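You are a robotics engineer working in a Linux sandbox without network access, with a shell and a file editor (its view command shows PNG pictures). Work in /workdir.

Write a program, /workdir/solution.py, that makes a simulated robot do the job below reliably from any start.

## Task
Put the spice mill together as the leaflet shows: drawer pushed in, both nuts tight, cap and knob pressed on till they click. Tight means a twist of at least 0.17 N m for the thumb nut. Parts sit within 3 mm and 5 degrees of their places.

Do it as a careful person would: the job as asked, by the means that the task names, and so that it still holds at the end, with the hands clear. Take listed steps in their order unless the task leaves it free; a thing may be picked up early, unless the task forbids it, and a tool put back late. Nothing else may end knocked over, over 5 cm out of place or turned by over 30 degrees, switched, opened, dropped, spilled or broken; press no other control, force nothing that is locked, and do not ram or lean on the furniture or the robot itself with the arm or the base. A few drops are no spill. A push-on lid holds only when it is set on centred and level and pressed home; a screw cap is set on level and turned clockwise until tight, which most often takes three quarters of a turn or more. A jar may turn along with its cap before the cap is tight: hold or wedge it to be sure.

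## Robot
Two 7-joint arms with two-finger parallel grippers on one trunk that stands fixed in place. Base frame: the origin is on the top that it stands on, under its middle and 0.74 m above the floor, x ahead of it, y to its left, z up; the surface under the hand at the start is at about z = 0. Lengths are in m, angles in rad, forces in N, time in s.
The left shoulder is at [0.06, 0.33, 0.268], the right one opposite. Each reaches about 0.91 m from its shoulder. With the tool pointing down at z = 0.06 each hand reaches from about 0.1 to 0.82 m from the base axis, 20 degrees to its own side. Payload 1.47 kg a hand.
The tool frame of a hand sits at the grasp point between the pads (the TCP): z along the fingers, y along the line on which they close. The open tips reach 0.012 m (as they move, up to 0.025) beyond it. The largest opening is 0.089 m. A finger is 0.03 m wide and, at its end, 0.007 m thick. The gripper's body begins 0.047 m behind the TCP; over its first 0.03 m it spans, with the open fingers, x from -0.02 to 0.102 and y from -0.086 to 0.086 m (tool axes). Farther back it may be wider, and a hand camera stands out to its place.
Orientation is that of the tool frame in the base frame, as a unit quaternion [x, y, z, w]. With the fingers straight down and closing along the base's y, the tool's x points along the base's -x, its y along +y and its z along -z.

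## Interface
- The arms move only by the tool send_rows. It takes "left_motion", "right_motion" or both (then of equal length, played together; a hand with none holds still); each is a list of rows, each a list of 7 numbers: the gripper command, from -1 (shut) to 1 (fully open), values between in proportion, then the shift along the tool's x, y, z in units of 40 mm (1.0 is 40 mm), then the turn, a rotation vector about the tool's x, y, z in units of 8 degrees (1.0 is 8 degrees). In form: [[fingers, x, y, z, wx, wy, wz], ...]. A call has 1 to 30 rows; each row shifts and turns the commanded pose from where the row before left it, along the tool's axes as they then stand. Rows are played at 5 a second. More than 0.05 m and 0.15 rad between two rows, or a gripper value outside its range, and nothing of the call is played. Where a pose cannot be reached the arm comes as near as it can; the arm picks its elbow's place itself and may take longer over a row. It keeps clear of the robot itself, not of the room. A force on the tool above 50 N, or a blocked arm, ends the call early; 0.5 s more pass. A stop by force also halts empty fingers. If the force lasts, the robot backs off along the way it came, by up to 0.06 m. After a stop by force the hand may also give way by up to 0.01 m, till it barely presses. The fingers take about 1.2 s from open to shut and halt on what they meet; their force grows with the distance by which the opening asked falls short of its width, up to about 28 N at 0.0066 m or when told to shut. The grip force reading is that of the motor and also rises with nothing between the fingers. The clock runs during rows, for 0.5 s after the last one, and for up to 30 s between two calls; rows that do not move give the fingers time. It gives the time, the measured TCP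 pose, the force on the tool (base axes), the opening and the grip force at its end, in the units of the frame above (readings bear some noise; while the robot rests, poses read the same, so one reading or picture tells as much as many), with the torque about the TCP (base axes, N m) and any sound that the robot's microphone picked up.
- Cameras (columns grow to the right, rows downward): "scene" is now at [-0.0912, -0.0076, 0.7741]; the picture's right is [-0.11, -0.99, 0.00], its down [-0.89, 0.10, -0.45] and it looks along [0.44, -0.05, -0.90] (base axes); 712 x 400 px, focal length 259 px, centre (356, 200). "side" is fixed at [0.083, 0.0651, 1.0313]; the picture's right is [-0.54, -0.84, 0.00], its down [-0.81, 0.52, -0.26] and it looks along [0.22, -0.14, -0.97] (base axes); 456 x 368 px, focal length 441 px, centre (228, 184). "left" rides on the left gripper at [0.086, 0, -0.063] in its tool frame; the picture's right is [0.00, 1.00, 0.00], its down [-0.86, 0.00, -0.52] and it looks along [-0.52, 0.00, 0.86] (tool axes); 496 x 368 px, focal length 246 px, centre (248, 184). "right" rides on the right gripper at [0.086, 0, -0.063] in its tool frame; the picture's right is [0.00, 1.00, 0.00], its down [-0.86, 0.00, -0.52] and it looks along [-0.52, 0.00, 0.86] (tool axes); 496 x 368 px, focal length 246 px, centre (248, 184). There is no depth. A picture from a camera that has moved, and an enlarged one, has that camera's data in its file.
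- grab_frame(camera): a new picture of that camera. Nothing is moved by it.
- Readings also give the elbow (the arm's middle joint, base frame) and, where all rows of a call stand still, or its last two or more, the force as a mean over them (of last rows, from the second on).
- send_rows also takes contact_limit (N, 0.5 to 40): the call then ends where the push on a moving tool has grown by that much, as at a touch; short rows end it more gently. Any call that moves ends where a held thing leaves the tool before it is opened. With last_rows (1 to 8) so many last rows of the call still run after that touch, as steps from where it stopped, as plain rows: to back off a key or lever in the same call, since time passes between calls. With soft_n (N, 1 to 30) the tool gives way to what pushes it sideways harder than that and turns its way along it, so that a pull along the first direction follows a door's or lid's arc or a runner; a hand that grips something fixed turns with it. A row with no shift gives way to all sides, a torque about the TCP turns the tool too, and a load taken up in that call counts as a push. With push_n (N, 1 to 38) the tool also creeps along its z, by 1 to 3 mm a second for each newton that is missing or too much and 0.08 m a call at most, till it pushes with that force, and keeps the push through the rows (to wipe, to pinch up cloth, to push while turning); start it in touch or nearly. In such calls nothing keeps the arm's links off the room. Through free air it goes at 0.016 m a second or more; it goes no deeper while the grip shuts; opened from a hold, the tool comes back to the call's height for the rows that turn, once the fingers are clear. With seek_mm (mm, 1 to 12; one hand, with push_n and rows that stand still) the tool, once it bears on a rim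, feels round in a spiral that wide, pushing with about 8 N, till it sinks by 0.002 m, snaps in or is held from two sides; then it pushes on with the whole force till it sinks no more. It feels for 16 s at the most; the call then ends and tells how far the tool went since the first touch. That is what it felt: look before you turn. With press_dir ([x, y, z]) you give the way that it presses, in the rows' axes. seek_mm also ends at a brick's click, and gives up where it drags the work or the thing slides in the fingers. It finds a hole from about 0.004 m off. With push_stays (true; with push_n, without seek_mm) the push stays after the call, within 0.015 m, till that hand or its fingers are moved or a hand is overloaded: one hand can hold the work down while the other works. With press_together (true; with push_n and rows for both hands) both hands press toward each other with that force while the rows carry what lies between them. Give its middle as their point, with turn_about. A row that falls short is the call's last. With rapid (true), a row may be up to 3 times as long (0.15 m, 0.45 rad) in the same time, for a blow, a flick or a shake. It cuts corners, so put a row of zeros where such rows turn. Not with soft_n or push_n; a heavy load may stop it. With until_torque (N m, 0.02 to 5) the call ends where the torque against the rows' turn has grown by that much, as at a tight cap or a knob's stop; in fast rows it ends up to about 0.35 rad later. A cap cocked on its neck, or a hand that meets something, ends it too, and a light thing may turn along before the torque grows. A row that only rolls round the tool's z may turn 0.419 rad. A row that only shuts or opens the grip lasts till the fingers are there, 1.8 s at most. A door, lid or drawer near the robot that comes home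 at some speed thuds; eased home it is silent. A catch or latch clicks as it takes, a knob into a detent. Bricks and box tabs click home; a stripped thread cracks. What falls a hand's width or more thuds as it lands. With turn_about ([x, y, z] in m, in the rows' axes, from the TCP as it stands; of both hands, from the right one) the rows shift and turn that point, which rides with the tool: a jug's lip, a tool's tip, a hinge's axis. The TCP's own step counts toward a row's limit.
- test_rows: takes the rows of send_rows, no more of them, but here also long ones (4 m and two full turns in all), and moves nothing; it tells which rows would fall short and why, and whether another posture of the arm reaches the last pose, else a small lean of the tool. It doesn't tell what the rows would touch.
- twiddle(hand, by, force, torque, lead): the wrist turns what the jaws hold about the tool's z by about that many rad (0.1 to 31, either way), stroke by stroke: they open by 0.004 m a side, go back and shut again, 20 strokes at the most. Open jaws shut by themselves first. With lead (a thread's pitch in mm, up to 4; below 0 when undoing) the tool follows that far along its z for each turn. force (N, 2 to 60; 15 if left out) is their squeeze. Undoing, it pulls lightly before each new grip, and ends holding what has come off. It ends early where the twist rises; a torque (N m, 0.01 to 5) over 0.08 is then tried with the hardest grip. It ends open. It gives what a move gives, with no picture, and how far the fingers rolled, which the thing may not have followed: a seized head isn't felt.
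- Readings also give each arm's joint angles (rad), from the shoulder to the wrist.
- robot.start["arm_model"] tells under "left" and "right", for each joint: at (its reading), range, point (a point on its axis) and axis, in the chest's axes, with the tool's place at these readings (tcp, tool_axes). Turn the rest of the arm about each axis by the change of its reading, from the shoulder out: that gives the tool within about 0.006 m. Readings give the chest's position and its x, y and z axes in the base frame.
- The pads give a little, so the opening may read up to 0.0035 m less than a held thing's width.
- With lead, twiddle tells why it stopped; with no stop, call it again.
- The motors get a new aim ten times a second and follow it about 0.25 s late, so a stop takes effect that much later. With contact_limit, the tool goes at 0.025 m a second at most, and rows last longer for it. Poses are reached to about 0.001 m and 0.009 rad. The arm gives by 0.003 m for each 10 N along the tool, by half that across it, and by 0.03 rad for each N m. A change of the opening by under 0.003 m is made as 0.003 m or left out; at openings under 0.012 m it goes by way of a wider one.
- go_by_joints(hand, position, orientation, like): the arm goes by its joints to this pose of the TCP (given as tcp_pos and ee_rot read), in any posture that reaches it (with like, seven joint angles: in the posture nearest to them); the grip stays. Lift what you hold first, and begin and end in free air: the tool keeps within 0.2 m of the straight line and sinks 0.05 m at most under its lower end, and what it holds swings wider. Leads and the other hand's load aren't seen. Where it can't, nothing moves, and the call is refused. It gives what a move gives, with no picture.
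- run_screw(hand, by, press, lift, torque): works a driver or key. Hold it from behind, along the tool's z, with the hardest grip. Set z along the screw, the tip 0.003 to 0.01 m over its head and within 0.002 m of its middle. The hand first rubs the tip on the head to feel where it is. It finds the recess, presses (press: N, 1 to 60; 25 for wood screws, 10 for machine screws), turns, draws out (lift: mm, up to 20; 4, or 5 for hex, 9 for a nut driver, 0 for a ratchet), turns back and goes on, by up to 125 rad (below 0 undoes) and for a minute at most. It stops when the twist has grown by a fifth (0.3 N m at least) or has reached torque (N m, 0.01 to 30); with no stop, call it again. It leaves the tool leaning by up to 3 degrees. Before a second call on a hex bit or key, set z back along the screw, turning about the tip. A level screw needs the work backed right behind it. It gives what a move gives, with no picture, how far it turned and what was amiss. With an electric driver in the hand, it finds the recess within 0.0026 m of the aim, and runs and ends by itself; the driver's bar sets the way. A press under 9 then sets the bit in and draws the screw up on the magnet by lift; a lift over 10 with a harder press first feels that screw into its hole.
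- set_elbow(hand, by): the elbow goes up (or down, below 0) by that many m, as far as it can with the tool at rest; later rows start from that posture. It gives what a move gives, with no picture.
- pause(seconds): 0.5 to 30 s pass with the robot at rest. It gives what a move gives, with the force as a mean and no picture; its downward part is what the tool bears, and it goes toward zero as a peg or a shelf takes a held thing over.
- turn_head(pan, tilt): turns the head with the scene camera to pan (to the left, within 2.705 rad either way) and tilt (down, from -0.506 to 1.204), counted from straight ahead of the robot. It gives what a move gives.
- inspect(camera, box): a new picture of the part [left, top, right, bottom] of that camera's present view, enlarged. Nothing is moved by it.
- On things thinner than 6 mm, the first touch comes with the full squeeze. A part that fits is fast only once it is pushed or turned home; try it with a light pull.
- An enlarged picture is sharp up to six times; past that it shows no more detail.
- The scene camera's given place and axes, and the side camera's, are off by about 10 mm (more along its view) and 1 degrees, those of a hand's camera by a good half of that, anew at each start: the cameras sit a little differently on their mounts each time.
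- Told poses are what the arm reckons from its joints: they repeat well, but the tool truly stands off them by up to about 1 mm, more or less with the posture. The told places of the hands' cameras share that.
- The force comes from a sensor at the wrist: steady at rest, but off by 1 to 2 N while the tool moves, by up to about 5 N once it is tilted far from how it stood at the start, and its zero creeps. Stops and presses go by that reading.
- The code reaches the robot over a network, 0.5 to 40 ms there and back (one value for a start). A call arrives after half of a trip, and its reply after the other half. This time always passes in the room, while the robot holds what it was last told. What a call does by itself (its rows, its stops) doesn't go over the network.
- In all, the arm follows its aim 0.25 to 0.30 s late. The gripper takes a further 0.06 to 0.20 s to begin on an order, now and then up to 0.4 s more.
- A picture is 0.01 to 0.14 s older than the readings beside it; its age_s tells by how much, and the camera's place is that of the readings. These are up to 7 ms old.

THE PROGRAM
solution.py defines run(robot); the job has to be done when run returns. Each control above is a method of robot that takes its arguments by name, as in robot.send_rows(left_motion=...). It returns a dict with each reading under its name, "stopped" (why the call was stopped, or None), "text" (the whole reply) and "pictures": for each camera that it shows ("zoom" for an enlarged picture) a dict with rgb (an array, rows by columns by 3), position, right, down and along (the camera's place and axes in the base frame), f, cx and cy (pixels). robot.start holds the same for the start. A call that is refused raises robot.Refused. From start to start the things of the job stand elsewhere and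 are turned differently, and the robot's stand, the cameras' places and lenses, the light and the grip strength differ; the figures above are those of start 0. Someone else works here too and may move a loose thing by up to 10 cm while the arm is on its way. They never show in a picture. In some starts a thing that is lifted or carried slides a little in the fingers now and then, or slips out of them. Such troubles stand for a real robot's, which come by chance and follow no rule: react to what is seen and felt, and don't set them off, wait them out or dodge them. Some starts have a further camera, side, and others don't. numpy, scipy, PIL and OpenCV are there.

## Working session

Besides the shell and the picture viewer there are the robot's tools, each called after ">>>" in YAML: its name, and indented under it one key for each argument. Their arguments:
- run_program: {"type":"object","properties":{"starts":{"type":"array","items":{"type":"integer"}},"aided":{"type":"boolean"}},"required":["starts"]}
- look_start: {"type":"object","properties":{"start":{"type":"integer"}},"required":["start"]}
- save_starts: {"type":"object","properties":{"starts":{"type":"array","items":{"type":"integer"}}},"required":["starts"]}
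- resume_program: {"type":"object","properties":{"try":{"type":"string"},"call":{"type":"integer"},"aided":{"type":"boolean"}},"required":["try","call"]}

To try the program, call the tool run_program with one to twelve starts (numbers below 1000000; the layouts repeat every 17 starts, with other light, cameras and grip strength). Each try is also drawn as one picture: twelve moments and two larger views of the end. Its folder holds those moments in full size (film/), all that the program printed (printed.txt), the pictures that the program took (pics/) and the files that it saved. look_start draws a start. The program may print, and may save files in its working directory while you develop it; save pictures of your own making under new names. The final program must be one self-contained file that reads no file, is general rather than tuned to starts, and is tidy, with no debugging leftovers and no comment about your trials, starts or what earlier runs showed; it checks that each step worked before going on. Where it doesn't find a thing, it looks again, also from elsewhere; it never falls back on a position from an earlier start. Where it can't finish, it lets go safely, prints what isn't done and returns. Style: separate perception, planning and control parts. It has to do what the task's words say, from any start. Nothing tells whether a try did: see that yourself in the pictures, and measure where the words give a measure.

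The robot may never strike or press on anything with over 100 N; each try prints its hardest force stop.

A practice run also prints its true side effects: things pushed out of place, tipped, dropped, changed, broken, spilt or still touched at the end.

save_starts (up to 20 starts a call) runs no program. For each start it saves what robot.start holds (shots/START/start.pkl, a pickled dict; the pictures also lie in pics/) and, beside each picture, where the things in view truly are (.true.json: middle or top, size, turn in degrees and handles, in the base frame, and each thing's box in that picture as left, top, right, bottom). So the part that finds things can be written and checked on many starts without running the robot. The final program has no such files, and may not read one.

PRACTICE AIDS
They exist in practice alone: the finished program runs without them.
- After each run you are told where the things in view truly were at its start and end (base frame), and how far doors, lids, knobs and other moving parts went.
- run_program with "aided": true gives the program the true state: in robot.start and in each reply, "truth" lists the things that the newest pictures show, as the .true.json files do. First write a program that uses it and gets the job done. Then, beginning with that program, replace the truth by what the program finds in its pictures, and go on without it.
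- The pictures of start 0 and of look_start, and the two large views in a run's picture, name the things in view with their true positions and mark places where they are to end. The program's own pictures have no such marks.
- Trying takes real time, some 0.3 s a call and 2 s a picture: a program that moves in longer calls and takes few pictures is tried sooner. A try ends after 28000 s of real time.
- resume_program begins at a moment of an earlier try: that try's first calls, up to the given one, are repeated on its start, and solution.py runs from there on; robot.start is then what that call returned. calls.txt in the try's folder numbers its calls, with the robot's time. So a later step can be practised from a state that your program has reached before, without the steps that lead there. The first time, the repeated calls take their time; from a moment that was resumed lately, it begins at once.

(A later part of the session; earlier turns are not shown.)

>>> run_program:
  starts: [53,57,63,64,65,67,68,71,72,75,77,78]
  aided: true

```text
start 53: the program ran to its end; ended at 1413 s after 863 calls; force stops 0; side effects: none; picture: runs/054_start53/film.png
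truly, at the start (base frame, m): spice mill case middle [0.333, -0.042, 0.058], turned -91.0 degrees; mill drawer middle [0.192, -0.396, 0.029], turned -19.0 degrees; cone spindle middle [0.384, 0.093, 0.067], turned -148.0 degrees; burr ring middle [0.336, 0.251, 0.025], turned -26.0 degrees; mill hopper middle [0.169, 0.194, 0.038], turned -178.0 degrees; setting wheel middle [0.4, -0.216, 0.016], turned 148.0 degrees; mill crank middle [0.311, -0.292, 0.025], turned 75.0 degrees; thumb nut middle [0.212, -0.088, 0.023], turned 93.0 degrees; thumb nut middle [0.134, 0.019, 0.012], turned 176.0 degrees; spindle cap middle [0.289, 0.13, 0.02], turned -155.0 degrees; crank knob middle [0.019, -0.094, 0.013], turned -92.0 degrees; spice mill leaflet middle [0.549, -0.074, 0.133], turned -91.0 degrees; spice mill board middle [0.283, -0.041, 0.011], turned -91.0 degrees
truly, at the end (base frame, m): spice mill case middle [0.334, -0.042, 0.058], turned -91.0 degrees; mill drawer middle [0.312, -0.041, 0.043], turned -91.0 degrees; cone spindle middle [0.335, -0.043, 0.118], turned -92.0 degrees; burr ring middle [0.334, -0.043, 0.087], turned -132.0 degrees; mill hopper middle [0.335, -0.042, 0.116], turned -91.0 degrees; setting wheel middle [0.335, -0.042, 0.146], turned -31.0 degrees; mill crank middle [0.334, -0.083, 0.162], turned -92.0 degrees; thumb nut middle [0.335, 0.032, 0.107], turned -15.0 degrees; thumb nut middle [0.333, -0.116, 0.107], turned -159.0 degrees; spindle cap middle [0.335, -0.043, 0.17], turned -116.0 degrees; crank knob middle [0.333, -0.126, 0.174], turned 164.0 degrees
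Trying to push the drawer in: the hand met something on its way.
The spice mill is put together.

start 57: the program ran to its end; ended at 1292 s after 803 calls; force stops 0; side effects: none; picture: runs/054_start57/film.png
truly, at the start (base frame, m): spice mill case middle [0.384, 0.045, 0.058], turned -91.0 degrees; mill drawer middle [0.208, -0.255, 0.033], turned -107.0 degrees; cone spindle middle [0.437, 0.229, 0.067], turned 99.0 degrees; burr ring middle [0.42, 0.327, 0.025], turned 72.0 degrees; mill hopper middle [0.272, 0.266, 0.038], turned -91.0 degrees; setting wheel middle [0.409, -0.084, 0.016], turned 87.0 degrees; mill crank middle [0.386, -0.26, 0.025], turned 157.0 degrees; thumb nut middle [0.357, -0.106, 0.023], turned -139.0 degrees; thumb nut middle [0.205, 0.198, 0.023], turned 150.0 degrees; spindle cap middle [0.216, -0.143, 0.02], turned -78.0 degrees; crank knob middle [0.274, 0.068, 0.032], turned -148.0 degrees; spice mill leaflet middle [0.6, 0.031, 0.133], turned -92.0 degrees; spice mill board middle [0.334, 0.045, 0.011], turned -91.0 degrees
truly, at the end (base frame, m): spice mill case middle [0.384, 0.045, 0.058], turned -90.0 degrees; mill drawer middle [0.362, 0.046, 0.043], turned -90.0 degrees; cone spindle middle [0.384, 0.045, 0.118], turned 90.0 degrees; burr ring middle [0.385, 0.045, 0.087], turned 110.0 degrees; mill hopper middle [0.384, 0.045, 0.116], turned -90.0 degrees; setting wheel middle [0.384, 0.045, 0.146], turned -150.0 degrees; mill crank middle [0.384, 0.003, 0.161], turned -90.0 degrees; thumb nut middle [0.384, -0.029, 0.107], turned -45.0 degrees; thumb nut middle [0.385, 0.119, 0.107], turned 161.0 degrees; spindle cap middle [0.384, 0.044, 0.171], turned -78.0 degrees; crank knob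 middle [0.383, -0.039, 0.173], turned -155.0 degrees
Trying to press the knob on till it clicks: the knob is no longer where it was.
The spice mill is put together.

start 63: the program ran to its end; ended at 1494 s after 890 calls; force stops 0; side effects: none; picture: runs/054_start63/film.png
truly, at the start (base frame, m): spice mill case middle [0.373, 0.044, 0.058], turned -89.0 degrees; mill drawer middle [0.216, -0.301, 0.031], turned 124.0 degrees; cone spindle middle [0.453, 0.226, 0.067], turned 125.0 degrees; burr ring middle [0.456, 0.322, 0.025], turned 90.0 degrees; mill hopper middle [0.184, 0.245, 0.038], turned 88.0 degrees; setting wheel middle [0.383, -0.164, 0.016], turned -73.0 degrees; mill crank middle [0.422, -0.254, 0.025], turned 172.0 degrees; thumb nut middle [0.287, 0.022, 0.023], turned 10.0 degrees; thumb nut middle [0.35, -0.11, 0.023], turned -105.0 degrees; spindle cap middle [0.202, -0.007, 0.02], turned 75.0 degrees; crank knob middle [0.333, 0.171, 0.032], turned -25.0 degrees; spice mill leaflet middle [0.606, 0.03, 0.133], turned -88.0 degrees; spice mill board middle [0.323, 0.044, 0.011], turned -89.0 degrees
truly, at the end (base frame, m): spice mill case middle [0.372, 0.044, 0.058], turned -89.0 degrees; mill drawer middle [0.35, 0.044, 0.043], turned -89.0 degrees; cone spindle middle [0.372, 0.044, 0.118], turned -179.0 degrees; burr ring middle [0.372, 0.044, 0.087], turned -27.0 degrees; mill hopper middle [0.372, 0.044, 0.116], turned 91.0 degrees; setting wheel middle [0.372, 0.044, 0.146], turned -104.0 degrees; mill crank middle [0.373, 0.003, 0.161], turned -89.0 degrees; thumb nut middle [0.373, -0.03, 0.107], turned -122.0 degrees; thumb nut middle [0.371, 0.118, 0.107], turned 78.0 degrees; spindle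 cap middle [0.372, 0.043, 0.17], turned 100.0 degrees; crank knob middle [0.373, -0.039, 0.173], turned -68.0 degrees
The spice mill is put together.

start 64: the program ran to its end; ended at 1433 s after 901 calls; force stops 0; side effects: none; picture: runs/054_start64/film.png
truly, at the start (base frame, m): spice mill case middle [0.374, 0.038, 0.058], turned -88.0 degrees; mill drawer middle [0.266, -0.241, 0.033], turned -137.0 degrees; cone spindle middle [0.516, -0.087, 0.044], turned -100.0 degrees; burr ring middle [0.419, 0.263, 0.025], turned 66.0 degrees; mill hopper middle [0.222, 0.252, 0.038], turned -114.0 degrees; setting wheel middle [0.373, -0.16, 0.016], turned -3.0 degrees; mill crank middle [0.417, -0.259, 0.025], turned -89.0 degrees; thumb nut middle [0.261, -0.067, 0.023], turned -44.0 degrees; thumb nut middle [0.224, 0.065, 0.023], turned 139.0 degrees; spindle cap middle [0.358, -0.091, 0.02], turned -152.0 degrees; crank knob middle [0.34, 0.18, 0.032], turned -157.0 degrees; spice mill board middle [0.324, 0.036, 0.011], turned -88.0 degrees; spice mill leaflet middle [0.611, 0.017, 0.133], turned -89.0 degrees
truly, at the end (base frame, m): spice mill case middle [0.374, 0.038, 0.058], turned -89.0 degrees; mill drawer middle [0.351, 0.038, 0.043], turned -88.0 degrees; cone spindle middle [0.374, 0.038, 0.118], turned 92.0 degrees; burr ring middle [0.374, 0.039, 0.087], turned -62.0 degrees; mill hopper middle [0.375, 0.038, 0.116], turned -88.0 degrees; setting wheel middle [0.375, 0.038, 0.146], turned 17.0 degrees; mill crank middle [0.376, -0.003, 0.161], turned -88.0 degrees; thumb nut middle [0.372, 0.112, 0.107], turned 173.0 degrees; thumb nut middle [0.376, -0.036, 0.107], turned -56.0 degrees; spindle cap middle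 [0.374, 0.038, 0.171], turned -22.0 degrees; crank knob middle [0.378, -0.045, 0.173], turned -90.0 degrees
Trying to push the drawer in: the thumb nut slipped out of the fingers.
Trying to push the drawer in: the fingers did not shut on the part.
The spice mill is put together.

start 65: the program ran to its end; ended at 3686 s after 2980 calls; force stops 0; side effects: none; picture: runs/054_start65/film.png
truly, at the start (base frame, m): spice mill case middle [0.38, 0.02, 0.058], turned -90.0 degrees; mill drawer middle [0.269, -0.288, 0.033], turned 29.0 degrees; cone spindle middle [0.443, 0.145, 0.067], turned -156.0 degrees; burr ring middle [0.413, 0.249, 0.025], turned 114.0 degrees; mill hopper middle [0.287, 0.26, 0.038], turned -73.0 degrees; setting wheel middle [0.437, -0.157, 0.016], turned -163.0 degrees; mill crank middle [0.387, -0.267, 0.025], turned -77.0 degrees; thumb nut middle [0.295, -0.112, 0.023], turned -155.0 degrees; thumb nut middle [0.2, -0.129, 0.023], turned -164.0 degrees; spindle cap middle [0.291, 0.003, 0.02], turned -85.0 degrees; crank knob middle [0.196, 0.089, 0.032], turned -47.0 degrees; spice mill leaflet middle [0.6, 0.042, 0.133], turned -93.0 degrees; spice mill board middle [0.33, 0.02, 0.011], turned -90.0 degrees
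truly, at the end (base frame, m): spice mill case middle [0.38, 0.019, 0.058], turned -90.0 degrees; mill drawer middle [0.355, 0.019, 0.043], turned -89.0 degrees; cone spindle middle [0.38, 0.02, 0.118], turned -170.0 degrees; burr ring middle [0.381, 0.019, 0.087], turned 35.0 degrees; mill hopper middle [0.38, 0.02, 0.116], turned -90.0 degrees; setting wheel middle [0.38, 0.019, 0.146], turned 136.0 degrees; mill crank middle [0.387, -0.02, 0.161], turned -80.0 degrees; thumb nut middle [0.38, -0.055, 0.107], turned -62.0 degrees; thumb nut middle [0.38, 0.093, 0.107], turned 4.0 degrees; spindle cap middle [0.38, 0.02, 0.17], turned -151.0 degrees; crank knob middle [0.195, 0.006, 0.024], turned 41.0 degrees
Trying to push the drawer in: the drawer is not home.
Trying to push the drawer in: the drawer is not home.
Trying to screw the first nut tight: the fingers did not shut on the part.
Trying to press the cap on till it clicks: the cap does not go into its place.
Trying to press the cap on till it clicks: the cap does not go into its place.
Trying to press the cap on till it clicks: there is no room for the hand.
Trying to press the cap on till it clicks: the cap does not go into its place.
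Trying to press the knob on till it clicks: the knob does not go into its place.
Trying to press the knob on till it clicks: the knob is not seen at its place.
Trying to press the knob on till it clicks: the mill is no longer where it was.
Trying to press the knob on till it clicks: the knob does not go into its place.
Trying to press the knob on till it clicks: the knob does not go into its place.
Trying to press the knob on till it clicks: the knob does not go into its place.
Not done: press the knob on till it clicks

start 67: the program ran to its end; ended at 1494 s after 941 calls; force stops 0; side effects: none; picture: runs/054_start67/film.png
truly, at the start (base frame, m): spice mill case middle [0.38, 0.009, 0.058], turned -88.0 degrees; mill drawer middle [0.239, -0.316, 0.033], turned -109.0 degrees; cone spindle middle [0.461, 0.191, 0.067], turned -83.0 degrees; burr ring middle [0.448, 0.312, 0.025], turned -23.0 degrees; mill hopper middle [0.202, 0.21, 0.038], turned 163.0 degrees; setting wheel middle [0.393, -0.177, 0.016], turned 142.0 degrees; mill crank middle [0.434, -0.265, 0.025], turned 79.0 degrees; thumb nut middle [0.29, -0.057, 0.023], turned -36.0 degrees; thumb nut middle [0.268, 0.038, 0.023], turned 96.0 degrees; spindle cap middle [0.192, -0.044, 0.02], turned -26.0 degrees; crank knob middle [0.338, 0.219, 0.032], turned 57.0 degrees; spice mill board middle [0.33, 0.008, 0.011], turned -88.0 degrees; spice mill leaflet middle [0.605, 0.02, 0.133], turned -90.0 degrees
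truly, at the end (base frame, m): spice mill case middle [0.378, 0.009, 0.058], turned -89.0 degrees; mill drawer middle [0.356, 0.008, 0.043], turned -89.0 degrees; cone spindle middle [0.378, 0.008, 0.118], turned -88.0 degrees; burr ring middle [0.377, 0.008, 0.087], turned -140.0 degrees; mill hopper middle [0.378, 0.009, 0.116], turned 91.0 degrees; setting wheel middle [0.378, 0.009, 0.146], turned -148.0 degrees; mill crank middle [0.38, -0.032, 0.162], turned -88.0 degrees; thumb nut middle [0.379, -0.065, 0.107], turned -91.0 degrees; thumb nut middle [0.377, 0.083, 0.107], turned -2.0 degrees; spindle cap middle [0.378, 0.008, 0.17], turned -2.0 degrees; crank knob middle [0.381, -0.075, 0.174], turned 30.0 degrees
Trying to put the crank on: the crank is not seen at its place.
The spice mill is put together.

start 68: the program ran to its end; ended at 1265 s after 767 calls; force stops 0; side effects: none; picture: runs/054_start68/film.png
truly, at the start (base frame, m): spice mill case middle [0.38, -0.03, 0.058], turned -90.0 degrees; mill drawer middle [0.207, -0.291, 0.033], turned 63.0 degrees; cone spindle middle [0.426, 0.122, 0.067], turned 7.0 degrees; burr ring middle [0.381, 0.277, 0.025], turned 158.0 degrees; mill hopper middle [0.225, 0.194, 0.038], turned -156.0 degrees; setting wheel middle [0.468, -0.154, 0.016], turned 110.0 degrees; mill crank middle [0.411, -0.314, 0.025], turned 159.0 degrees; thumb nut middle [0.287, -0.059, 0.023], turned -139.0 degrees; thumb nut middle [0.256, -0.156, 0.023], turned -143.0 degrees; spindle cap middle [0.165, 0.042, 0.01], turned 95.0 degrees; crank knob middle [0.204, -0.101, 0.032], turned -69.0 degrees; spice mill leaflet middle [0.609, -0.01, 0.133], turned -88.0 degrees; spice mill board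 middle [0.33, -0.03, 0.011], turned -90.0 degrees
truly, at the end (base frame, m): spice mill case middle [0.379, -0.03, 0.058], turned -90.0 degrees; mill drawer middle [0.357, -0.03, 0.043], turned -90.0 degrees; cone spindle middle [0.379, -0.031, 0.118], turned -91.0 degrees; burr ring middle [0.379, -0.031, 0.087], turned 47.0 degrees; mill hopper middle [0.379, -0.03, 0.116], turned 90.0 degrees; setting wheel middle [0.379, -0.031, 0.146], turned 164.0 degrees; mill crank middle [0.379, -0.072, 0.161], turned -91.0 degrees; thumb nut middle [0.38, -0.104, 0.107], turned 73.0 degrees; thumb nut middle [0.379, 0.044, 0.107], turned 55.0 degrees; spindle cap middle [0.379, -0.031, 0.171], turned -173.0 degrees; crank knob middle [0.378, -0.114, 0.173], turned -52.0 degrees
The spice mill is put together.

start 71: the program ran to its end; ended at 1390 s after 844 calls; force stops 0; side effects: none; picture: runs/054_start71/film.png
truly, at the start (base frame, m): spice mill case middle [0.38, 0.02, 0.058], turned -90.0 degrees; mill drawer middle [0.223, -0.314, 0.033], turned -117.0 degrees; cone spindle middle [0.461, 0.231, 0.067], turned -165.0 degrees; burr ring middle [0.386, 0.372, 0.024], turned 17.0 degrees; mill hopper middle [0.193, 0.147, 0.038], turned -180.0 degrees; setting wheel middle [0.46, 0.158, 0.016], turned 151.0 degrees; mill crank middle [0.429, -0.258, 0.025], turned -77.0 degrees; thumb nut middle [0.359, -0.17, 0.023], turned 3.0 degrees; thumb nut middle [0.283, 0.046, 0.023], turned 28.0 degrees; spindle cap middle [0.249, -0.019, 0.02], turned -6.0 degrees; crank knob middle [0.082, 0.244, 0.013], turned 93.0 degrees; spice mill board middle [0.33, 0.02, 0.011], turned -90.0 degrees; spice mill leaflet middle [0.61,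 0.021, 0.133], turned -91.0 degrees
truly, at the end (base frame, m): spice mill case middle [0.38, 0.019, 0.058], turned -90.0 degrees; mill drawer middle [0.357, 0.02, 0.043], turned -90.0 degrees; cone spindle middle [0.379, 0.019, 0.118], turned 180.0 degrees; burr ring middle [0.38, 0.02, 0.087], turned -3.0 degrees; mill hopper middle [0.38, 0.019, 0.116], turned 90.0 degrees; setting wheel middle [0.38, 0.019, 0.146], turned -19.0 degrees; mill crank middle [0.38, -0.021, 0.161], turned -90.0 degrees; thumb nut middle [0.38, 0.093, 0.107], turned 75.0 degrees; thumb nut middle [0.38, -0.055, 0.107], turned 154.0 degrees; spindle cap middle [0.379, 0.019, 0.17], turned -79.0 degrees; crank knob middle [0.38, -0.064, 0.173], turned 35.0 degrees
The spice mill is put together.

start 72: the program ran to its end; ended at 1707 s after 1072 calls; force stops 0; side effects: none; picture: runs/054_start72/film.png
truly, at the start (base frame, m): spice mill case middle [0.377, 0.013, 0.058], turned -89.0 degrees; mill drawer middle [0.264, -0.337, 0.03], turned 25.0 degrees; cone spindle middle [0.457, 0.104, 0.019], turned 57.0 degrees; burr ring middle [0.366, 0.256, 0.025], turned -160.0 degrees; mill hopper middle [0.259, 0.232, 0.038], turned -89.0 degrees; setting wheel middle [0.419, -0.136, 0.016], turned -89.0 degrees; mill crank middle [0.429, -0.236, 0.025], turned -148.0 degrees; thumb nut middle [0.257, -0.06, 0.023], turned 158.0 degrees; thumb nut middle [0.205, 0.024, 0.023], turned 66.0 degrees; spindle cap middle [0.179, -0.148, 0.01], turned 99.0 degrees; crank knob middle [0.215, -0.215, 0.032], turned 123.0 degrees; spice mill leaflet middle [0.614, 0.074, 0.133], turned -90.0 degrees; spice mill board middle [0.327, 0.013, 0.011], turned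 -89.0 degrees
truly, at the end (base frame, m): spice mill case middle [0.376, 0.014, 0.058], turned -90.0 degrees; mill drawer middle [0.354, 0.014, 0.043], turned -90.0 degrees; cone spindle middle [0.376, 0.014, 0.118], turned -89.0 degrees; burr ring middle [0.376, 0.013, 0.087], turned 87.0 degrees; mill hopper middle [0.377, 0.014, 0.116], turned -90.0 degrees; setting wheel middle [0.377, 0.014, 0.146], turned -24.0 degrees; mill crank middle [0.377, -0.026, 0.162], turned -89.0 degrees; thumb nut middle [0.376, 0.088, 0.107], turned 117.0 degrees; thumb nut middle [0.377, -0.06, 0.107], turned 114.0 degrees; spindle cap middle [0.376, 0.014, 0.17], turned -3.0 degrees; crank knob middle [0.378, -0.069, 0.174], turned 135.0 degrees
Trying to push the drawer in: the thumb nut slipped out of the fingers.
Trying to push the drawer in: the drawer slipped out of the fingers.
Trying to push the drawer in: the fingers did not shut on the part.
Trying to put the spindle in: the hand met something on its way.
The spice mill is put together.

start 75: the program ran to its end; ended at 1386 s after 849 calls; force stops 0; side effects: none; picture: runs/054_start75/film.png
truly, at the start (base frame, m): spice mill case middle [0.373, 0.048, 0.058], turned 14.0 degrees; mill drawer middle [0.221, -0.287, 0.033], turned 41.0 degrees; cone spindle middle [0.465, 0.216, 0.067], turned 142.0 degrees; burr ring middle [0.36, 0.285, 0.025], turned 149.0 degrees; mill hopper middle [0.265, 0.24, 0.038], turned -90.0 degrees; setting wheel middle [0.469, -0.133, 0.016], turned -142.0 degrees; mill crank middle [0.387, -0.219, 0.025], turned 142.0 degrees; thumb nut middle [0.338, -0.119, 0.023], turned -94.0 degrees; thumb nut middle [0.136, -0.037, 0.011], turned 40.0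 degrees; spindle cap middle [0.332, -0.072, 0.02], turned 127.0 degrees; crank knob middle [0.078, 0.173, 0.013], turned -73.0 degrees; spice mill board middle [0.33, 0.02, 0.011], turned -90.0 degrees; spice mill leaflet middle [0.616, 0.036, 0.133], turned -89.0 degrees
truly, at the end (base frame, m): spice mill case middle [0.373, 0.048, 0.058], turned 14.0 degrees; mill drawer middle [0.378, 0.026, 0.043], turned 14.0 degrees; cone spindle middle [0.372, 0.048, 0.118], turned 103.0 degrees; burr ring middle [0.372, 0.047, 0.087], turned 142.0 degrees; mill hopper middle [0.373, 0.047, 0.116], turned -166.0 degrees; setting wheel middle [0.373, 0.047, 0.146], turned 150.0 degrees; mill crank middle [0.412, 0.057, 0.161], turned 13.0 degrees; thumb nut middle [0.301, 0.03, 0.107], turned 117.0 degrees; thumb nut middle [0.445, 0.066, 0.107], turned -9.0 degrees; spindle cap middle [0.372, 0.048, 0.17], turned -158.0 degrees; crank knob middle [0.453, 0.066, 0.173], turned -106.0 degrees
Trying to push the drawer in: the setting wheel slipped out of the fingers.
The spice mill is put together.

start 77: the program ran to its end; ended at 1396 s after 879 calls; force stops 0; side effects: none; picture: runs/054_start77/film.png
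truly, at the start (base frame, m): spice mill case middle [0.381, 0.012, 0.058], turned 102.0 degrees; mill drawer middle [0.235, -0.274, 0.033], turned 134.0 degrees; cone spindle middle [0.451, 0.253, 0.02], turned -32.0 degrees; burr ring middle [0.427, 0.327, 0.025], turned 173.0 degrees; mill hopper middle [0.246, 0.264, 0.038], turned -99.0 degrees; setting wheel middle [0.436, -0.193, 0.016], turned 166.0 degrees; mill crank middle [0.369, -0.217, 0.025], turned -89.0 degrees; thumb nut middle [0.261, -0.072, 0.023], turned 147.0 degrees; thumb nut middle [0.191, 0.136, 0.023], turned 178.0 degrees; spindle cap middle [0.333, -0.137, 0.02], turned 151.0 degrees; crank knob middle [0.247, 0.036, 0.032], turned 23.0 degrees; spice mill leaflet middle [0.59, 0.051, 0.133], turned -90.0 degrees; spice mill board middle [0.328, 0.022, 0.011], turned -89.0 degrees
truly, at the end (base frame, m): spice mill case middle [0.382, 0.014, 0.058], turned -92.0 degrees; mill drawer middle [0.359, 0.015, 0.043], turned -92.0 degrees; cone spindle middle [0.382, 0.014, 0.118], turned -91.0 degrees; burr ring middle [0.381, 0.014, 0.087], turned 43.0 degrees; mill hopper middle [0.382, 0.015, 0.116], turned -91.0 degrees; setting wheel middle [0.382, 0.014, 0.146], turned -89.0 degrees; mill crank middle [0.381, -0.026, 0.162], turned -91.0 degrees; thumb nut middle [0.38, -0.06, 0.107], turned 108.0 degrees; thumb nut middle [0.383, 0.088, 0.107], turned -15.0 degrees; spindle cap middle [0.382, 0.014, 0.17], turned -152.0 degrees; crank knob middle [0.38, -0.068, 0.174], turned 34.0 degrees
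Trying to screw the first nut tight: the fingers did not shut on the part.
The spice mill is put together.

start 78: the program ran to its end; ended at 1484 s after 922 calls; force stops 0; side effects: none; picture: runs/054_start78/film.png
truly, at the start (base frame, m): spice mill case middle [0.365, 0.063, 0.058], turned 88.0 degrees; mill drawer middle [0.186, -0.2, 0.033], turned 26.0 degrees; cone spindle middle [0.465, 0.3, 0.067], turned -33.0 degrees; burr ring middle [0.378, 0.425, 0.025], turned -129.0 degrees; mill hopper middle [0.271, 0.325, 0.038], turned -94.0 degrees; setting wheel middle [0.473, 0.17, 0.012], turned -91.0 degrees; mill crank middle [0.34, -0.14, 0.025], turned -94.0 degrees; thumb nut middle [0.296, -0.059, 0.023], turned -65.0 degrees; thumb nut middle [0.162, -0.044, 0.012], turned -128.0 degrees; spindle cap middle [0.243, -0.049, 0.02], turned 54.0 degrees; crank knob middle [0.223, 0.059, 0.032], turned -31.0 degrees; spice mill leaflet middle [0.608, 0.082, 0.133], turned -92.0 degrees; spice mill board middle [0.321, 0.101, 0.011], turned -94.0 degrees
truly, at the end (base frame, m): spice mill case middle [0.367, 0.065, 0.058], turned -89.0 degrees; mill drawer middle [0.345, 0.065, 0.043], turned -89.0 degrees; cone spindle middle [0.366, 0.065, 0.118], turned -90.0 degrees; burr ring middle [0.366, 0.066, 0.087], turned 99.0 degrees; mill hopper middle [0.367, 0.065, 0.116], turned -89.0 degrees; setting wheel middle [0.367, 0.065, 0.146], turned 124.0 degrees; mill crank middle [0.367, 0.024, 0.161], turned -90.0 degrees; thumb nut middle [0.366, 0.139, 0.107], turned 127.0 degrees; thumb nut middle [0.368, -0.009, 0.107], turned -105.0 degrees; spindle cap middle [0.366, 0.065, 0.171], turned 62.0 degrees; crank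 knob middle [0.367, -0.018, 0.173], turned -55.0 degrees
Trying to screw the second nut tight: the nut's thread has not caught.
The spice mill is put together.
```

```bash
cd /workdir; dev/L 054_start65 "" 170 | grep -vE "feel|roll|find " | head -190
```

```text
[0 0] STEP look the table over cpu 1
[4 8] DRIFT [-0.22, -0.72, -0.28, 2.18, -0.18, 1.66, -0.44] wanted [-0.68, -0.68, 0.0, 2.19, -0.0, 1.63, -0.68] l t0 az0 o0 [270. 500. 380.]
[8 15] DRIFT [-0.2, -0.72, -0.29, 2.18, -0.19, 1.66, -0.44] wanted [-0.68, -0.68, -0.0, 2.19, 0.0, 1.63, -0.68] r t0 az0 o0 [270. -500. 380.]
[18 20] DRIFT [-0.01, -0.51, 0.29, 2.09, 0.11, 1.4, 0.25] wanted [0.4, -0.48, 0.0, 2.09, -0.05, 1.4, 0.4] l t8 az0 o0 [400. 200. 380.]
[26 26] DRIFT [-0.21, -0.72, -0.28, 2.18, -0.19, 1.66, -0.44] wanted [-0.68, -0.68, 0.0, 2.19, -0.0, 1.63, -0.68] l t0 az0 o0 [270. 500. 380.]
[29 29] DRIFT [0.0, -0.51, 0.29, 2.1, 0.1, 1.4, 0.26] wanted [0.4, -0.48, 0.0, 2.1, -0.05, 1.4, 0.4] r t8 az0 o0 [400. -200. 380.]
[37 35] DRIFT [0.05, -0.53, 0.46, 2.79, 0.05, 0.44, 0.46] wanted [0.45, -0.48, 0.0, 2.77, -0.41, 0.48, 0.78] r t25 az0 o0 [410.4 -179.4 182.2]
[43 40] fingers 0.80 [-2.2 2.6 -5.2 5.6 -7. 7.1] 1.4s
[46 45] DRIFT [-0.24, -0.71, -0.26, 2.18, -0.17, 1.66, -0.46] wanted [-0.68, -0.68, -0.0, 2.19, 0.0, 1.63, -0.68] r t0 az0 o0 [270. -500. 380.]
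[49 49] DRIFT [0.09, -0.58, 0.3, 2.85, 0.02, 0.44, 0.36] wanted [0.34, -0.55, 0.0, 2.84, -0.32, 0.46, 0.59] l t25 az0 o0 [410.4 220.6 182.2]
[55 54] fingers 0.75 [0. 2. 8.7 -0.2 -2.3 11.2] 1.4s
[58 69] DRIFT [0.6, 0.18, 0.49, 1.72, -0.25, 1.4, -0.81] wanted [1.05, 0.17, 0.0, 1.72, -0.17, 1.39, -0.87] l t12 az-113 o0 [339.8 -78.6 265.7]
[72 89] DRIFT [0.65, 0.12, 0.52, 1.8, -0.26, 1.33, -1.11] wanted [1.14, 0.1, 0.0, 1.81, -0.2, 1.31, -1.16] r t12 az135 o0 [305.2 95.7 265.7]
[79 98] board [330.2 20.2 -0.] E[0.2 0.2 -4.2] dyaw -0.1
[79 98] rest [390.3 180.2 12.] 
[79 98] leaflet [503.7 46. 0.] E[0.1 -0.4 -0.5] dyaw 0.3
[79 98] case [380.2 20. 12.] E[0.2 -0. -0.5] dyaw -0.1
[79 98] STEP turn the case to face the robot cpu 60
[79 98] pinching r t90 az15 o66 [382.6 -71.6 172.5]
[79 98] STEP push the drawer in cpu 61
[92 145] DRIFT [0.87, 0.72, 0.51, 1.31, -0.27, 1.15, -0.98] wanted [1.22, 0.66, 0.0, 1.32, 0.09, 1.13, -1.17] l t5 az-135 o0 [269.4 -287.3 159.1]
[94 146] examine drawer 0.68 at [269.2 -288.2 32.9] E[0.2 -0.2 -0.1] dyaw -0.7 merit 32 1.5s
[94 146] plan mount w80 take(l t0 az-62 o89 [276.3 -301.3 40.]) leave(l t0 az180 o89 [298.5 20.1 51.1]) c1.9 6.4s
[103 165] DRIFT [-0.19, -0.72, -0.3, 2.18, -0.19, 1.66, -0.43] wanted [-0.68, -0.68, 0.0, 2.19, -0.0, 1.63, -0.68] l t0 az0 o0 [270. 500. 380.]
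[106 170] DRIFT [0.26, 0.2, 0.76, 2.14, -0.2, 1.07, -0.04] wanted [0.99, 0.15, 0.0, 2.15, -0.04, 1.05, -0.16] r t12 az68 o0 [299.9 23.8 123.8]
[108 171] uneven 0.012 frontal 0.77
[108 171] uneven 0.025 frontal 0.77
[108 171] examine cap 0.81 at [291.2 1.7 19.9] E[0.2 -1.3 -0.1] merit 16 1.9s
[108 171] plan shift w20 take(r t0 az173 o36 [282.3 2.8 37.9]) leave(r t0 az0 o36 [424. -375. 26.]) c1.0 7.2s
[114 188] DRIFT [0.27, -0.06, 0.71, 2.46, 0.06, 0.73, -2.08] wanted [0.98, -0.05, -0.0, 2.46, 0.0, 0.73, -2.03] r t0 az173 o36 [282.3 2.8 37.9]
[116 189] confirm cap 0.25 at [291.4 2. 19.9] E[0.4 -1. -0.1] len 88 moved [0.2 0.3 0.]
[119 196] shut 19.6
[126 207] DRIFT [-0.49, -0.14, 0.38, 2.59, 0.08, 0.68, -0.18] wanted [-0.12, -0.13, -0.0, 2.59, 0.0, 0.68, -0.12] r t0 az0 o36 [424. -375. 26.]
[138 229] DRIFT [0.98, 0.85, 0.44, 1.18, -0.35, 1.18, 0.34] wanted [1.24, 0.81, -0.0, 1.19, -0.0, 1.14, 0.16] l t0 az-62 o89 [276.3 -301.3 40.]
[140 230] confirm drawer 0.72 at [269. -288. 32.9] E[-0. -0. -0.1] dyaw -0.6 len 958 moved [-0.3 0.2 0.]
[143 237] shut 80.1
[149 246] DRIFT [0.37, -0.18, 0.7, 2.63, 0.19, 0.65, -2.23] wanted [0.99, -0.13, 0.07, 2.63, 0.01, 0.64, -2.1] l t0 az180 o89 [298.5 20.1 51.1]
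[151 247] load drawer 0.69 at [250.3 20.4 83.9] E[-0.7 0.4 -0.1] tilt 0.7/0 dyaw -0.3 moved [-0.1 -0.1 -0.1] [-0.2 -0.4 0.1]
[164 268] DRIFT [0.26, -0.28, 0.79, 2.46, -0.01, 0.85, -1.71] wanted [1.07, -0.19, 0.0, 2.45, -0.27, 0.88, -1.51] l t12 az-158 o0 [280.6 6.9 164.8]
[172 280] DRIFT [0.22, 0.28, 0.89, 1.97, -0.33, 1.2, -0.31] wanted [1.04, 0.18, 0.0, 1.98, -0.12, 1.16, -0.48] r t12 az90 o0 [314. 56.8 164.8]
[174 281] mill 0.65 moved [0.7 -0.1 -0.1] E[0.9 -0.1 -0.5] dyaw -0.1
[174 281] inspect drawer 0.70 case-frame [0.1 -97.8 6.9] E[-0. -0.1 2.] tilt 7.4/6 dyaw 0.0
[177 286] DRIFT [0.28, -0.13, 0.79, 2.45, 0.13, 0.79, 0.98] wanted [1.08, -0.09, 0.0, 2.45, 0.0, 0.78, 1.08] r t0 az-0 o36 [248.3 20. 54.6]
[180 293] shut 19.9
[189 310] DRIFT [0.41, -0.11, 0.58, 2.38, -0.17, 0.74, -2.03] wanted [0.99, -0.09, 0.0, 2.38, -0.26, 0.76, -1.97] r t12 az180 o0 [322.6 20.2 163.1]
[194 317] DRIFT [0.45, 0.31, 0.38, 1.84, -0.03, 1.21, 0.45] wanted [0.8, 0.29, -0.0, 1.84, 0.09, 1.21, 0.36] r t12 az23 o0 [392. 34.1 163.1]
[196 318] mill 0.46 moved [-2.3 -0.4 0.2] E[-1.4 -0.5 -0.5] dyaw 0.0
[196 318] inspect drawer 0.61 case-frame [0. -52.6 8.9] E[2.1 -0.4 -3.2] tilt 3.7/0 dyaw 0.1
[199 321] DRIFT [0.56, -0.04, 0.42, 2.36, 0.01, 0.82, 0.97] wanted [0.98, -0.03, 0.0, 2.36, 0.0, 0.81, 0.98] r t0 az0 o36 [295.1 19.5 61.5]
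[202 328] shut 19.6
[211 342] DRIFT [0.65, -0.1, 0.34, 2.38, -0.21, 0.75, -2.0] wanted [0.99, -0.09, 0.0, 2.38, -0.26, 0.76, -1.97] r t12 az180 o0 [323.7 19.6 163.1]
[218 350] mill 0.54 moved [0.1 -0.6 0.2] E[-1.3 -1. -0.5] dyaw 0.3
[218 350] inspect drawer 0.70 case-frame [0.6 -53.6 10.9] E[2. -0.9 -0.7] tilt 3.2/0 dyaw -0.8
[224 362] shut 19.9
[230 369] PRINT Trying to push the drawer in: the drawer is not home.
[245 382] DRIFT [-0.21, -0.55, 0.44, 2.09, 0.2, 1.42, 0.17] wanted [0.4, -0.48, 0.0, 2.09, -0.05, 1.4, 0.4] l t8 az0 o0 [400. 200. 380.]
[257 391] DRIFT [-0.04, -0.51, 0.32, 2.09, 0.12, 1.41, 0.24] wanted [0.4, -0.48, 0.0, 2.1, -0.05, 1.4, 0.4] r t8 az0 o0 [400. -200. 380.]
[265 399] DRIFT [0.59, -0.11, 0.4, 2.38, -0.19, 0.75, -2.02] wanted [0.99, -0.1, 0.0, 2.38, -0.26, 0.76, -1.97] r t12 az180 o0 [322.6 19.2 164.5]
[272 407] mill 0.60 moved [0.1 0.3 -0.2] E[-1.2 -0.8 -0.5] dyaw 0.0
[272 407] inspect drawer 0.64 case-frame [0.2 -53.7 9.6] E[2.3 -0.6 -2.6] tilt 3.8/0 dyaw 0.2
[278 418] shut 19.9
[287 431] DRIFT [0.7, -0.01, 0.32, 2.26, -0.26, 0.87, -1.56] wanted [1.02, -0.01, 0.0, 2.26, -0.27, 0.87, -1.55] r t12 az158 o0 [326.2 32.9 163.9]
[294 438] mill 0.60 moved [0.1 0.2 -0.1] E[-1.1 -0.6 -0.5] dyaw -0.0
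[294 438] inspect drawer 0.67 case-frame [1.4 -50.6 9.] E[4.2 -1.7 -0.9] tilt 0.5/0 dyaw -0.2
[300 450] shut 19.6
[316 472] mill 0.60 moved [-0.1 0. 0.] E[-1.2 -0.6 -0.5] dyaw 0.0
[316 472] inspect drawer 0.66 case-frame [-0.2 -53.8 9.] E[2.9 -0.2 -2.8] tilt 3.2/0 dyaw -0.3
[322 483] shut 19.9
[328 490] PRINT Trying to push the drawer in: the drawer is not home.
[343 502] DRIFT [0.0, -0.51, 0.29, 2.09, 0.11, 1.4, 0.25] wanted [0.4, -0.48, 0.0, 2.09, -0.05, 1.4, 0.4] l t8 az0 o0 [400. 200. 380.]
[356 512] DRIFT [-0.13, -0.53, 0.38, 2.09, 0.16, 1.42, 0.2] wanted [0.4, -0.48, 0.0, 2.1, -0.05, 1.4, 0.4] r t8 az0 o0 [400. -200. 380.]
[364 520] DRIFT [0.52, -0.1, 0.47, 2.38, -0.18, 0.75, -2.02] wanted [0.99, -0.09, 0.0, 2.38, -0.26, 0.76, -1.97] r t12 az180 o0 [324.1 19.6 163.3]
[369 527] DRIFT [0.57, 0.32, 0.32, 1.8, -0.08, 1.23, 0.13] wanted [0.85, 0.31, -0.0, 1.8, 0.01, 1.24, 0.06] r t12 az45 o0 [385.7 45.1 163.3]
[371 528] mill 0.56 moved [0.1 -0.6 0.2] E[-1.1 -1.2 -0.5] dyaw 0.2
[371 528] inspect drawer 0.64 case-frame [-0.2 -54.4 11.4] E[1.6 -0.9 -0.4] tilt 3.9/0 dyaw -1.7
[374 532] DRIFT [0.66, -0.04, 0.32, 2.36, 0.02, 0.82, 0.97] wanted [0.98, -0.04, 0.0, 2.36, 0.0, 0.82, 0.98] r t0 az0 o36 [293.5 19.9 63.8]
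[377 538] shut 19.9
[393 560] mill 0.58 moved [-0.1 0.3 -0.2] E[-1.2 -0.9 -0.5] dyaw 0.0
[393 560] inspect drawer 0.60 case-frame [-0.6 -53.8 8.6] E[3.4 0.5 -2.4] tilt 1.9/0 dyaw 0.8
[393 560] STEP put the spindle in cpu 104
[397 567] DRIFT [-0.35, -0.7, -0.2, 2.18, -0.13, 1.64, -0.52] wanted [-0.68, -0.68, -0.0, 2.19, 0.0, 1.63, -0.68] r t0 az0 o0 [270. -500. 380.]
[400 571] DRIFT [0.08, 0.16, 0.38, 2.0, -0.04, 1.2, 0.09] wanted [0.44, 0.15, -0.0, 2.0, 0.01, 1.2, 0.04] l t12 az-23 o0 [463.9 136.5 170.3]
[407 579] examine spindle 0.84 at [443.1 144.7 66.4] E[0.1 -0.3 -0.6] yaw -156.0 merit 18 3.2s
[407 579] plan mount w10 take(l t0 az-7 o26 [443.1 144.7 94.2]) leave(l t0 az-45 o22 [378.7 19.1 145.3]) c0.4 1.6s
[411 592] DRIFT [-0.05, -0.08, 0.49, 2.3, 0.04, 0.92, 0.29] wanted [0.45, -0.07, -0.0, 2.3, -0.0, 0.91, 0.32] l t0 az-7 o26 [443.1 144.7 94.2]
[413 593] confirm spindle 0.77 at [442.9 144.9 66.4] E[-0.1 -0.1 -0.6] yaw -156.0 len 263 moved [-0.2 0.2 -0.]
[416 600] shut 10.1 -156.0
[422 606] DRIFT [0.15, -0.09, 0.61, 2.14, 0.06, 1.07, -0.06] wanted [0.77, -0.07, 0.0, 2.14, -0.0, 1.07, -0.01] l t0 az-45 o22 [378.7 19.1 145.3]
[424 607] load spindle 0.79 at [378.7 19.3 192.1] E[-0.3 -0.7 0.1] tilt 0.7/0 yaw 166.0 moved [-0. -0.2 0.2] [0.6 -0.6 0.1]
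[426 609] mill 0.83 moved [1.3 0.6 0.] E[0.1 -0.2 -0.5] dyaw 0.0
[434 622] DRIFT [0.14, 0.13, 0.55, 1.91, 0.07, 1.29, 0.68] wanted [0.68, 0.11, -0.0, 1.91, 0.14, 1.29, 0.63] l t12 az0 o0 [402.3 19.4 221.4]
[439 628] DRIFT [-0.34, -0.7, -0.21, 2.19, -0.13, 1.65, -0.51] wanted [-0.68, -0.68, 0.0, 2.19, -0.0, 1.63, -0.68] l t0 az0 o0 [270. 500. 380.]
[442 633] DRIFT [0.49, 0.06, 0.49, 2.0, -0.26, 1.14, -1.27] wanted [0.97, 0.05, 0.0, 2.0, -0.23, 1.14, -1.29] r t12 az135 o0 [364.2 35.2 221.4]
[444 634] mill 0.63 moved [-0.4 -0.2 -0.1] E[-0.3 -0.5 -0.5] dyaw -0.1
[444 634] inspect spindle 0.58 case-frame [0.1 -0.2 51.] E[-0.4 0.2 -0.4] tilt 0.3/0 yaw 165.0
[444 634] STEP put the burr ring in cpu 113
[447 640] DRIFT [-0.31, -0.71, -0.22, 2.19, -0.15, 1.64, -0.49] wanted [-0.68, -0.68, -0.0, 2.19, 0.0, 1.63, -0.68] r t0 az0 o0 [270. -500. 380.]
[457 651] examine burr ring 0.78 at [412.8 248.7 24.3] E[-0.2 -0.3 -0.7] merit 23 2.0s
[457 651] plan mount w55 take(l t30 az-41 o71 [414.2 247.5 53.6]) leave(l t30 az-120 o63 [378.7 17.9 115.8]) c3.0 14.8s
[463 676] confirm burr ring 0.84 at [412.9 248.8 24.3] E[-0.1 -0.2 -0.7] len 317 moved [0.1 0.1 0.]
[466 683] shut 55.7
[471 689] DRIFT [0.41, 0.09, 0.63, 1.89, -0.5, 1.48, -0.93] wanted [1.0, 0.07, 0.02, 1.9, -0.46, 1.46, -0.96] l t30 az-120 o63 [378.7 17.9 115.8]
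[473 690] load burr ring 0.91 at [380.3 20.1 234.] E[-0.7 -0.9 -0.] tilt 0.6/0 moved [-0.8 -0.1 -1.1] [-0.1 -0.5 -0.1]
[475 692] mill 0.82 moved [0.4 0.1 0.1] E[0.1 -0.3 -0.5] dyaw -0.0
[487 720] DRIFT [0.3, -0.12, 0.5, 2.28, -0.01, 0.91, 0.8] wanted [0.81, -0.1, 0.0, 2.27, -0.08, 0.91, 0.86] l t5 az0 o0 [371.2 19. 194.3]
[494 730] mill 0.79 moved [-0.2 0.1 -0.1] E[-0.1 -0.2 -0.5] dyaw -0.1
[494 730] inspect burr ring 0.83 case-frame [0.7 0.4 63.2] E[-0.8 0.2 0.7] tilt 0.7/0
[494 730] inspect spindle 0.83 case-frame [0.1 -0.2 51.] E[-0.4 0.5 -0.4] yaw 165.0
[494 730] STEP put the hopper on cpu 134
[505 745] examine hopper 0.73 at [286.8 259.8 37.7] E[-0.2 -0.2 -0.3] dyaw 0.0 merit 54 1.4s
[505 745] plan mount w23 take(l t15 az-13 o31 [286.6 259.8 76.3]) leave(l t15 az-30 o31 [379.7 19.9 154.4]) c1.8 13.9s
[511 766] confirm hopper 0.76 at [287.1 259.9 37.6] E[0.1 -0.1 -0.4] dyaw -0.0 len 1094 moved [0.3 0.1 -0.]
[514 773] shut 22.1
[521 781] DRIFT [0.31, 0.12, 0.46, 1.72, 0.01, 1.57, 0.25] wanted [0.74, 0.11, -0.0, 1.72, 0.06, 1.57, 0.21] l t15 az-30 o31 [379.7 19.9 154.4]
[523 782] load hopper 0.70 at [379.9 20. 246.3] E[-0.1 -0. 0.3] tilt 0.2/0 dyaw -0.1 moved [-0.6 -0.2 -0.3] [-0.2 -0.1 0.2] 1.0s
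[525 784] mill 0.79 moved [0.3 0.1 0.1] E[0.2 -0.1 -0.5] dyaw -0.0
[536 807] DRIFT [0.25, 0.09, 0.33, 1.81, 0.14, 1.37, 0.94] wanted [0.57, 0.08, -0.0, 1.81, 0.17, 1.37, 0.91] l t12 az23 o0 [437.1 43.9 268.7]
[543 817] mill 0.77 moved [-0.1 -0. 0.] E[0.1 -0.1 -0.5] dyaw -0.0 1.0s
[543 817] inspect hopper 0.73 case-frame [-0.2 -0.3 78.6] E[-0.3 0.1 0.4] dyaw -0.1
[543 817] inspect spindle 0.73 case-frame [0.1 -0.2 51.1] E[-0.1 0.5 -0.4] yaw 165.0
[543 817] STEP screw the first nut tight cpu 155
[556 840] DRIFT [0.41, -0.19, 0.46, 2.52, -0.06, 0.96, -0.67] wanted [0.87, -0.17, 0.0, 2.52, -0.16, 0.96, -0.59] r t12 az90 o0 [295.2 -89.5 126.8]
[558 840] examine thumb nut 0.82 at [295.7 -113.2 22.9] E[0.7 -1.2 -0.1] merit 16 1.8s
[561 857] DRIFT [-0.29, -0.7, -0.24, 2.18, -0.15, 1.65, -0.48] wanted [-0.68, -0.68, -0.0, 2.19, 0.0, 1.63, -0.68] r t0 az0 o0 [270. -500. 380.]
[567 866] DRIFT [0.46, 0.3, 0.66, 2.06, -0.24, 0.85, -0.12] wanted [1.08, 0.24, -0.0, 2.07, -0.0, 0.83, -0.29] l t0 az-78 o39 [295.7 -113.2 44.5]
[569 868] confirm thumb nut 0.49 at [295.5 -112.6 22.9] E[0.5 -0.6 -0.1] len 136 moved [-0.2 0.6 0.]
[572 875] shut 0.0 165.0
[572 875] PRINT Trying to screw the first nut tight: the fingers did not shut on the part.
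[579 885] DRIFT [-0.35, -0.7, -0.2, 2.18, -0.13, 1.64, -0.51] wanted [-0.68, -0.68, 0.0, 2.19, -0.0, 1.63, -0.68] l t0 az0 o0 [270. 500. 380.]
[589 890] DRIFT [-0.13, -0.52, 0.38, 2.09, 0.16, 1.42, 0.2] wanted [0.4, -0.48, 0.0, 2.09, -0.05, 1.4, 0.4] l t8 az0 o0 [400. 200. 380.]
[597 894] DRIFT [-0.31, -0.71, -0.23, 2.19, -0.15, 1.64, -0.49] wanted [-0.68, -0.68, 0.0, 2.19, -0.0, 1.63, -0.68] l t0 az0 o0 [270. 500. 380.]
[600 898] DRIFT [-0.07, -0.52, 0.34, 2.09, 0.13, 1.4, 0.22] wanted [0.4, -0.48, 0.0, 2.1, -0.05, 1.4, 0.4] r t8 az0 o0 [400. -200. 380.]
[609 907] DRIFT [0.48, -0.42, 0.44, 2.7, 0.22, 1.05, -0.04] wanted [0.93, -0.38, -0.0, 2.7, 0.03, 1.03, 0.12] r t12 az45 o0 [215.7 -113.2 126.8]
[615 914] DRIFT [-0.35, -0.7, -0.2, 2.19, -0.13, 1.64, -0.52] wanted [-0.68, -0.68, -0.0, 2.19, 0.0, 1.63, -0.68] r t0 az0 o0 [270. -500. 380.]
[619 920] DRIFT [0.64, 0.12, 0.61, 2.24, -0.02, 0.73, -0.7] wanted [1.24, 0.1, -0.0, 2.24, 0.09, 0.73, -0.78] l t5 az-113 o0 [203.4 -120.7 128.8]
[621 921] examine thumb nut 0.75 at [200.3 -129.3 22.9] E[0.3 -0.3 -0.1] merit 18 1.9s
[624 930] DRIFT [0.77, 0.2, 0.52, 2.15, -0.13, 0.82, 0.21] wanted [1.27, 0.18, -0.0, 2.16, -0.0, 0.81, 0.11] l t0 az-67 o39 [200.3 -129.3 45.6]
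[626 931] confirm thumb nut 0.73 at [200.2 -128.7 22.9] E[0.2 0.3 -0.1] len 135 moved [-0.2 0.6 0.]
[629 938] shut 23.5
[638 951] load thumb nut 0.76 at [379.8 94.3 163.1] E[-0.2 0.3 0.1] tilt 0.5/0 moved [0. -0.1 -0.3] [-0.1 0.3 -0.]
[640 953] mill 0.81 moved [-0.2 0. 0.] E[-0.1 -0.1 -0.5] dyaw 0.0
[653 979] mill 0.80 moved [0.1 -0. -0.1] E[-0. -0.2 -0.5] dyaw -0.0
[656 985] shut 23.5
[660 995] shut 23.5
[664 1006] shut 24.1
[668 1018] shut 24.1
[672 1029] shut 23.5
[676 1041] shut 23.5
[680 1050] shut 23.5
[681 1052] STOP stopped in row 6 (left hand): the torque grew by the amount asked; the commanded pose is now the measured one
[685 1057] shut 23.5
[694 1070] DRIFT [0.33, 0.02, 0.33, 2.04, -0.03, 1.29, -0.12] wanted [0.66, 0.02, 0.0, 2.04, -0.03, 1.29, -0.12] l t12 az-45 o0 [395.8 78. 210.7]
[699 1077] DRIFT [0.1, -0.45, 0.42, 2.53, 0.4, 0.9, 2.23] wanted [0.55, -0.41, -0.0, 2.54, 0.16, 0.84, 2.41] l t12 az112 o0 [371.5 114.5 210.7]
[701 1078] mill 0.75 moved [0.1 0.2 -0.1] E[0.1 -0. -0.5] dyaw -0.1 1.2s
[701 1078] inspect thumb nut 0.86 case-frame [-73.9 0. 84.3] E[0.3 0. 0.3] tilt 0.9/0
[701 1078] STEP screw the second nut tight cpu 186
[712 1096] examine thumb nut 0.80 at [242.9 -185. 22.9] E[-0.1 -0. -0.1] merit 28 1.5s
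[718 1109] confirm thumb nut 0.73 at [243.1 -184.6 22.9] E[0.1 0.4 -0.1] len 135 moved [0.2 0.5 0.]
[721 1116] shut 24.1
[728 1124] load thumb nut 0.81 at [380. -54.4 162.8] E[-1. -0.4 -0.2] tilt 0.2/0 moved [0. 0.2 -0.] [-0.2 0.1 -0.]
[730 1126] mill 0.81 moved [-0.1 -0.1 0.1] E[-0. -0.1 -0.5] dyaw 0.0
[743 1151] mill 0.78 moved [0.1 -0.3 0.1] E[0.1 -0.4 -0.5] dyaw 0.1
[746 1158] shut 24.1
[750 1166] shut 23.5
[754 1175] shut 23.5
[758 1184] shut 23.5
[762 1194] shut 23.5
[766 1203] shut 24.1
[770 1213] shut 24.1
[774 1222] shut 23.5
[775 1224] STOP stopped in row 11 (left hand): the torque grew by the amount asked; the commanded pose is now the measured one
[779 1230] shut 24.1
[791 1244] DRIFT [0.59, 0.38, 0.33, 1.59, -0.09, 1.4, 0.15] wanted [0.87, 0.36, -0.0, 1.59, 0.02, 1.4, 0.08] l t12 az-45 o0 [395.9 -70.2 210.7]
[798 1252] mill 0.79 moved [0.2 0.3 -0.1] E[0.3 -0.1 -0.5] dyaw -0.0 1.3s
[798 1252] inspect thumb nut 0.81 case-frame [73.9 -0.3 84.1] E[-0. 0.1 0.2] tilt 0.7/0
[798 1252] STEP put the setting wheel on cpu 198
[802 1261] DRIFT [-0.29, -0.71, -0.24, 2.19, -0.15, 1.65, -0.48] wanted [-0.68, -0.68, 0.0, 2.19, -0.0, 1.63, -0.68] l t0 az0 o0 [270. 500. 380.]
[805 1265] DRIFT [0.16, 0.19, 0.33, 2.12, -0.14, 1.05, -0.22] wanted [0.48, 0.18, 0.0, 2.12, -0.07, 1.04, -0.26] r t12 az45 o0 [452.7 -141.2 119.8]
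[813 1274] examine setting wheel 0.69 at [438.6 -156. 15.9] E[1.6 1. -0.1] merit 10 1.9s
[813 1274] plan mount w33 take(r t0 az168 o49 [438.6 -156. 36.9]) leave(r t0 az105 o45 [380.1 19.4 166.5]) c1.1 1.7s
[820 1288] confirm setting wheel 0.22 at [438.7 -156.1 15.9] E[1.7 0.9 -0.1] len 168 moved [0.1 -0.1 -0.]
[823 1295] shut 33.9
[828 1301] DRIFT [0.42, 0.0, 0.41, 1.99, 0.0, 1.15, -1.0] wanted [0.83, 0.0, 0.0, 1.99, -0.0, 1.15, -1.0] r t0 az105 o45 [380.1 19.4 166.5]
[830 1302] load setting wheel 0.76 at [380.2 19.5 225.3] E[0.2 -0.5 2.3] tilt 0.4/0 moved [-0.1 0.3 -1.8] [0.2 -0.2 0.]
[832 1304] mill 0.62 moved [2. -2.1 -0.1] E[2.3 -2.2 -0.5] dyaw -0.1
[861 1340] DRIFT [0.51, 0.26, 0.36, 1.63, -0.08, 1.47, 0.1] wanted [0.82, 0.25, -0.0, 1.63, 0.01, 1.47, 0.03] r t12 az45 o0 [397.2 34.6 251.3]
[868 1347] mill 0.49 moved [0.3 0.6 0.] E[2.6 -1.6 -0.5] dyaw -0.1 1.1s
[868 1347] inspect setting wheel 0.76 case-frame [-1.3 -0.7 132.3] E[0.8 -0.2 2.3]
[868 1347] inspect spindle 0.76 case-frame [0.1 -0.2 51.] E[2.4 -1.9 -0.4] tilt 0.2/0 yaw 166.0
[868 1347] STEP put the crank on cpu 209
```

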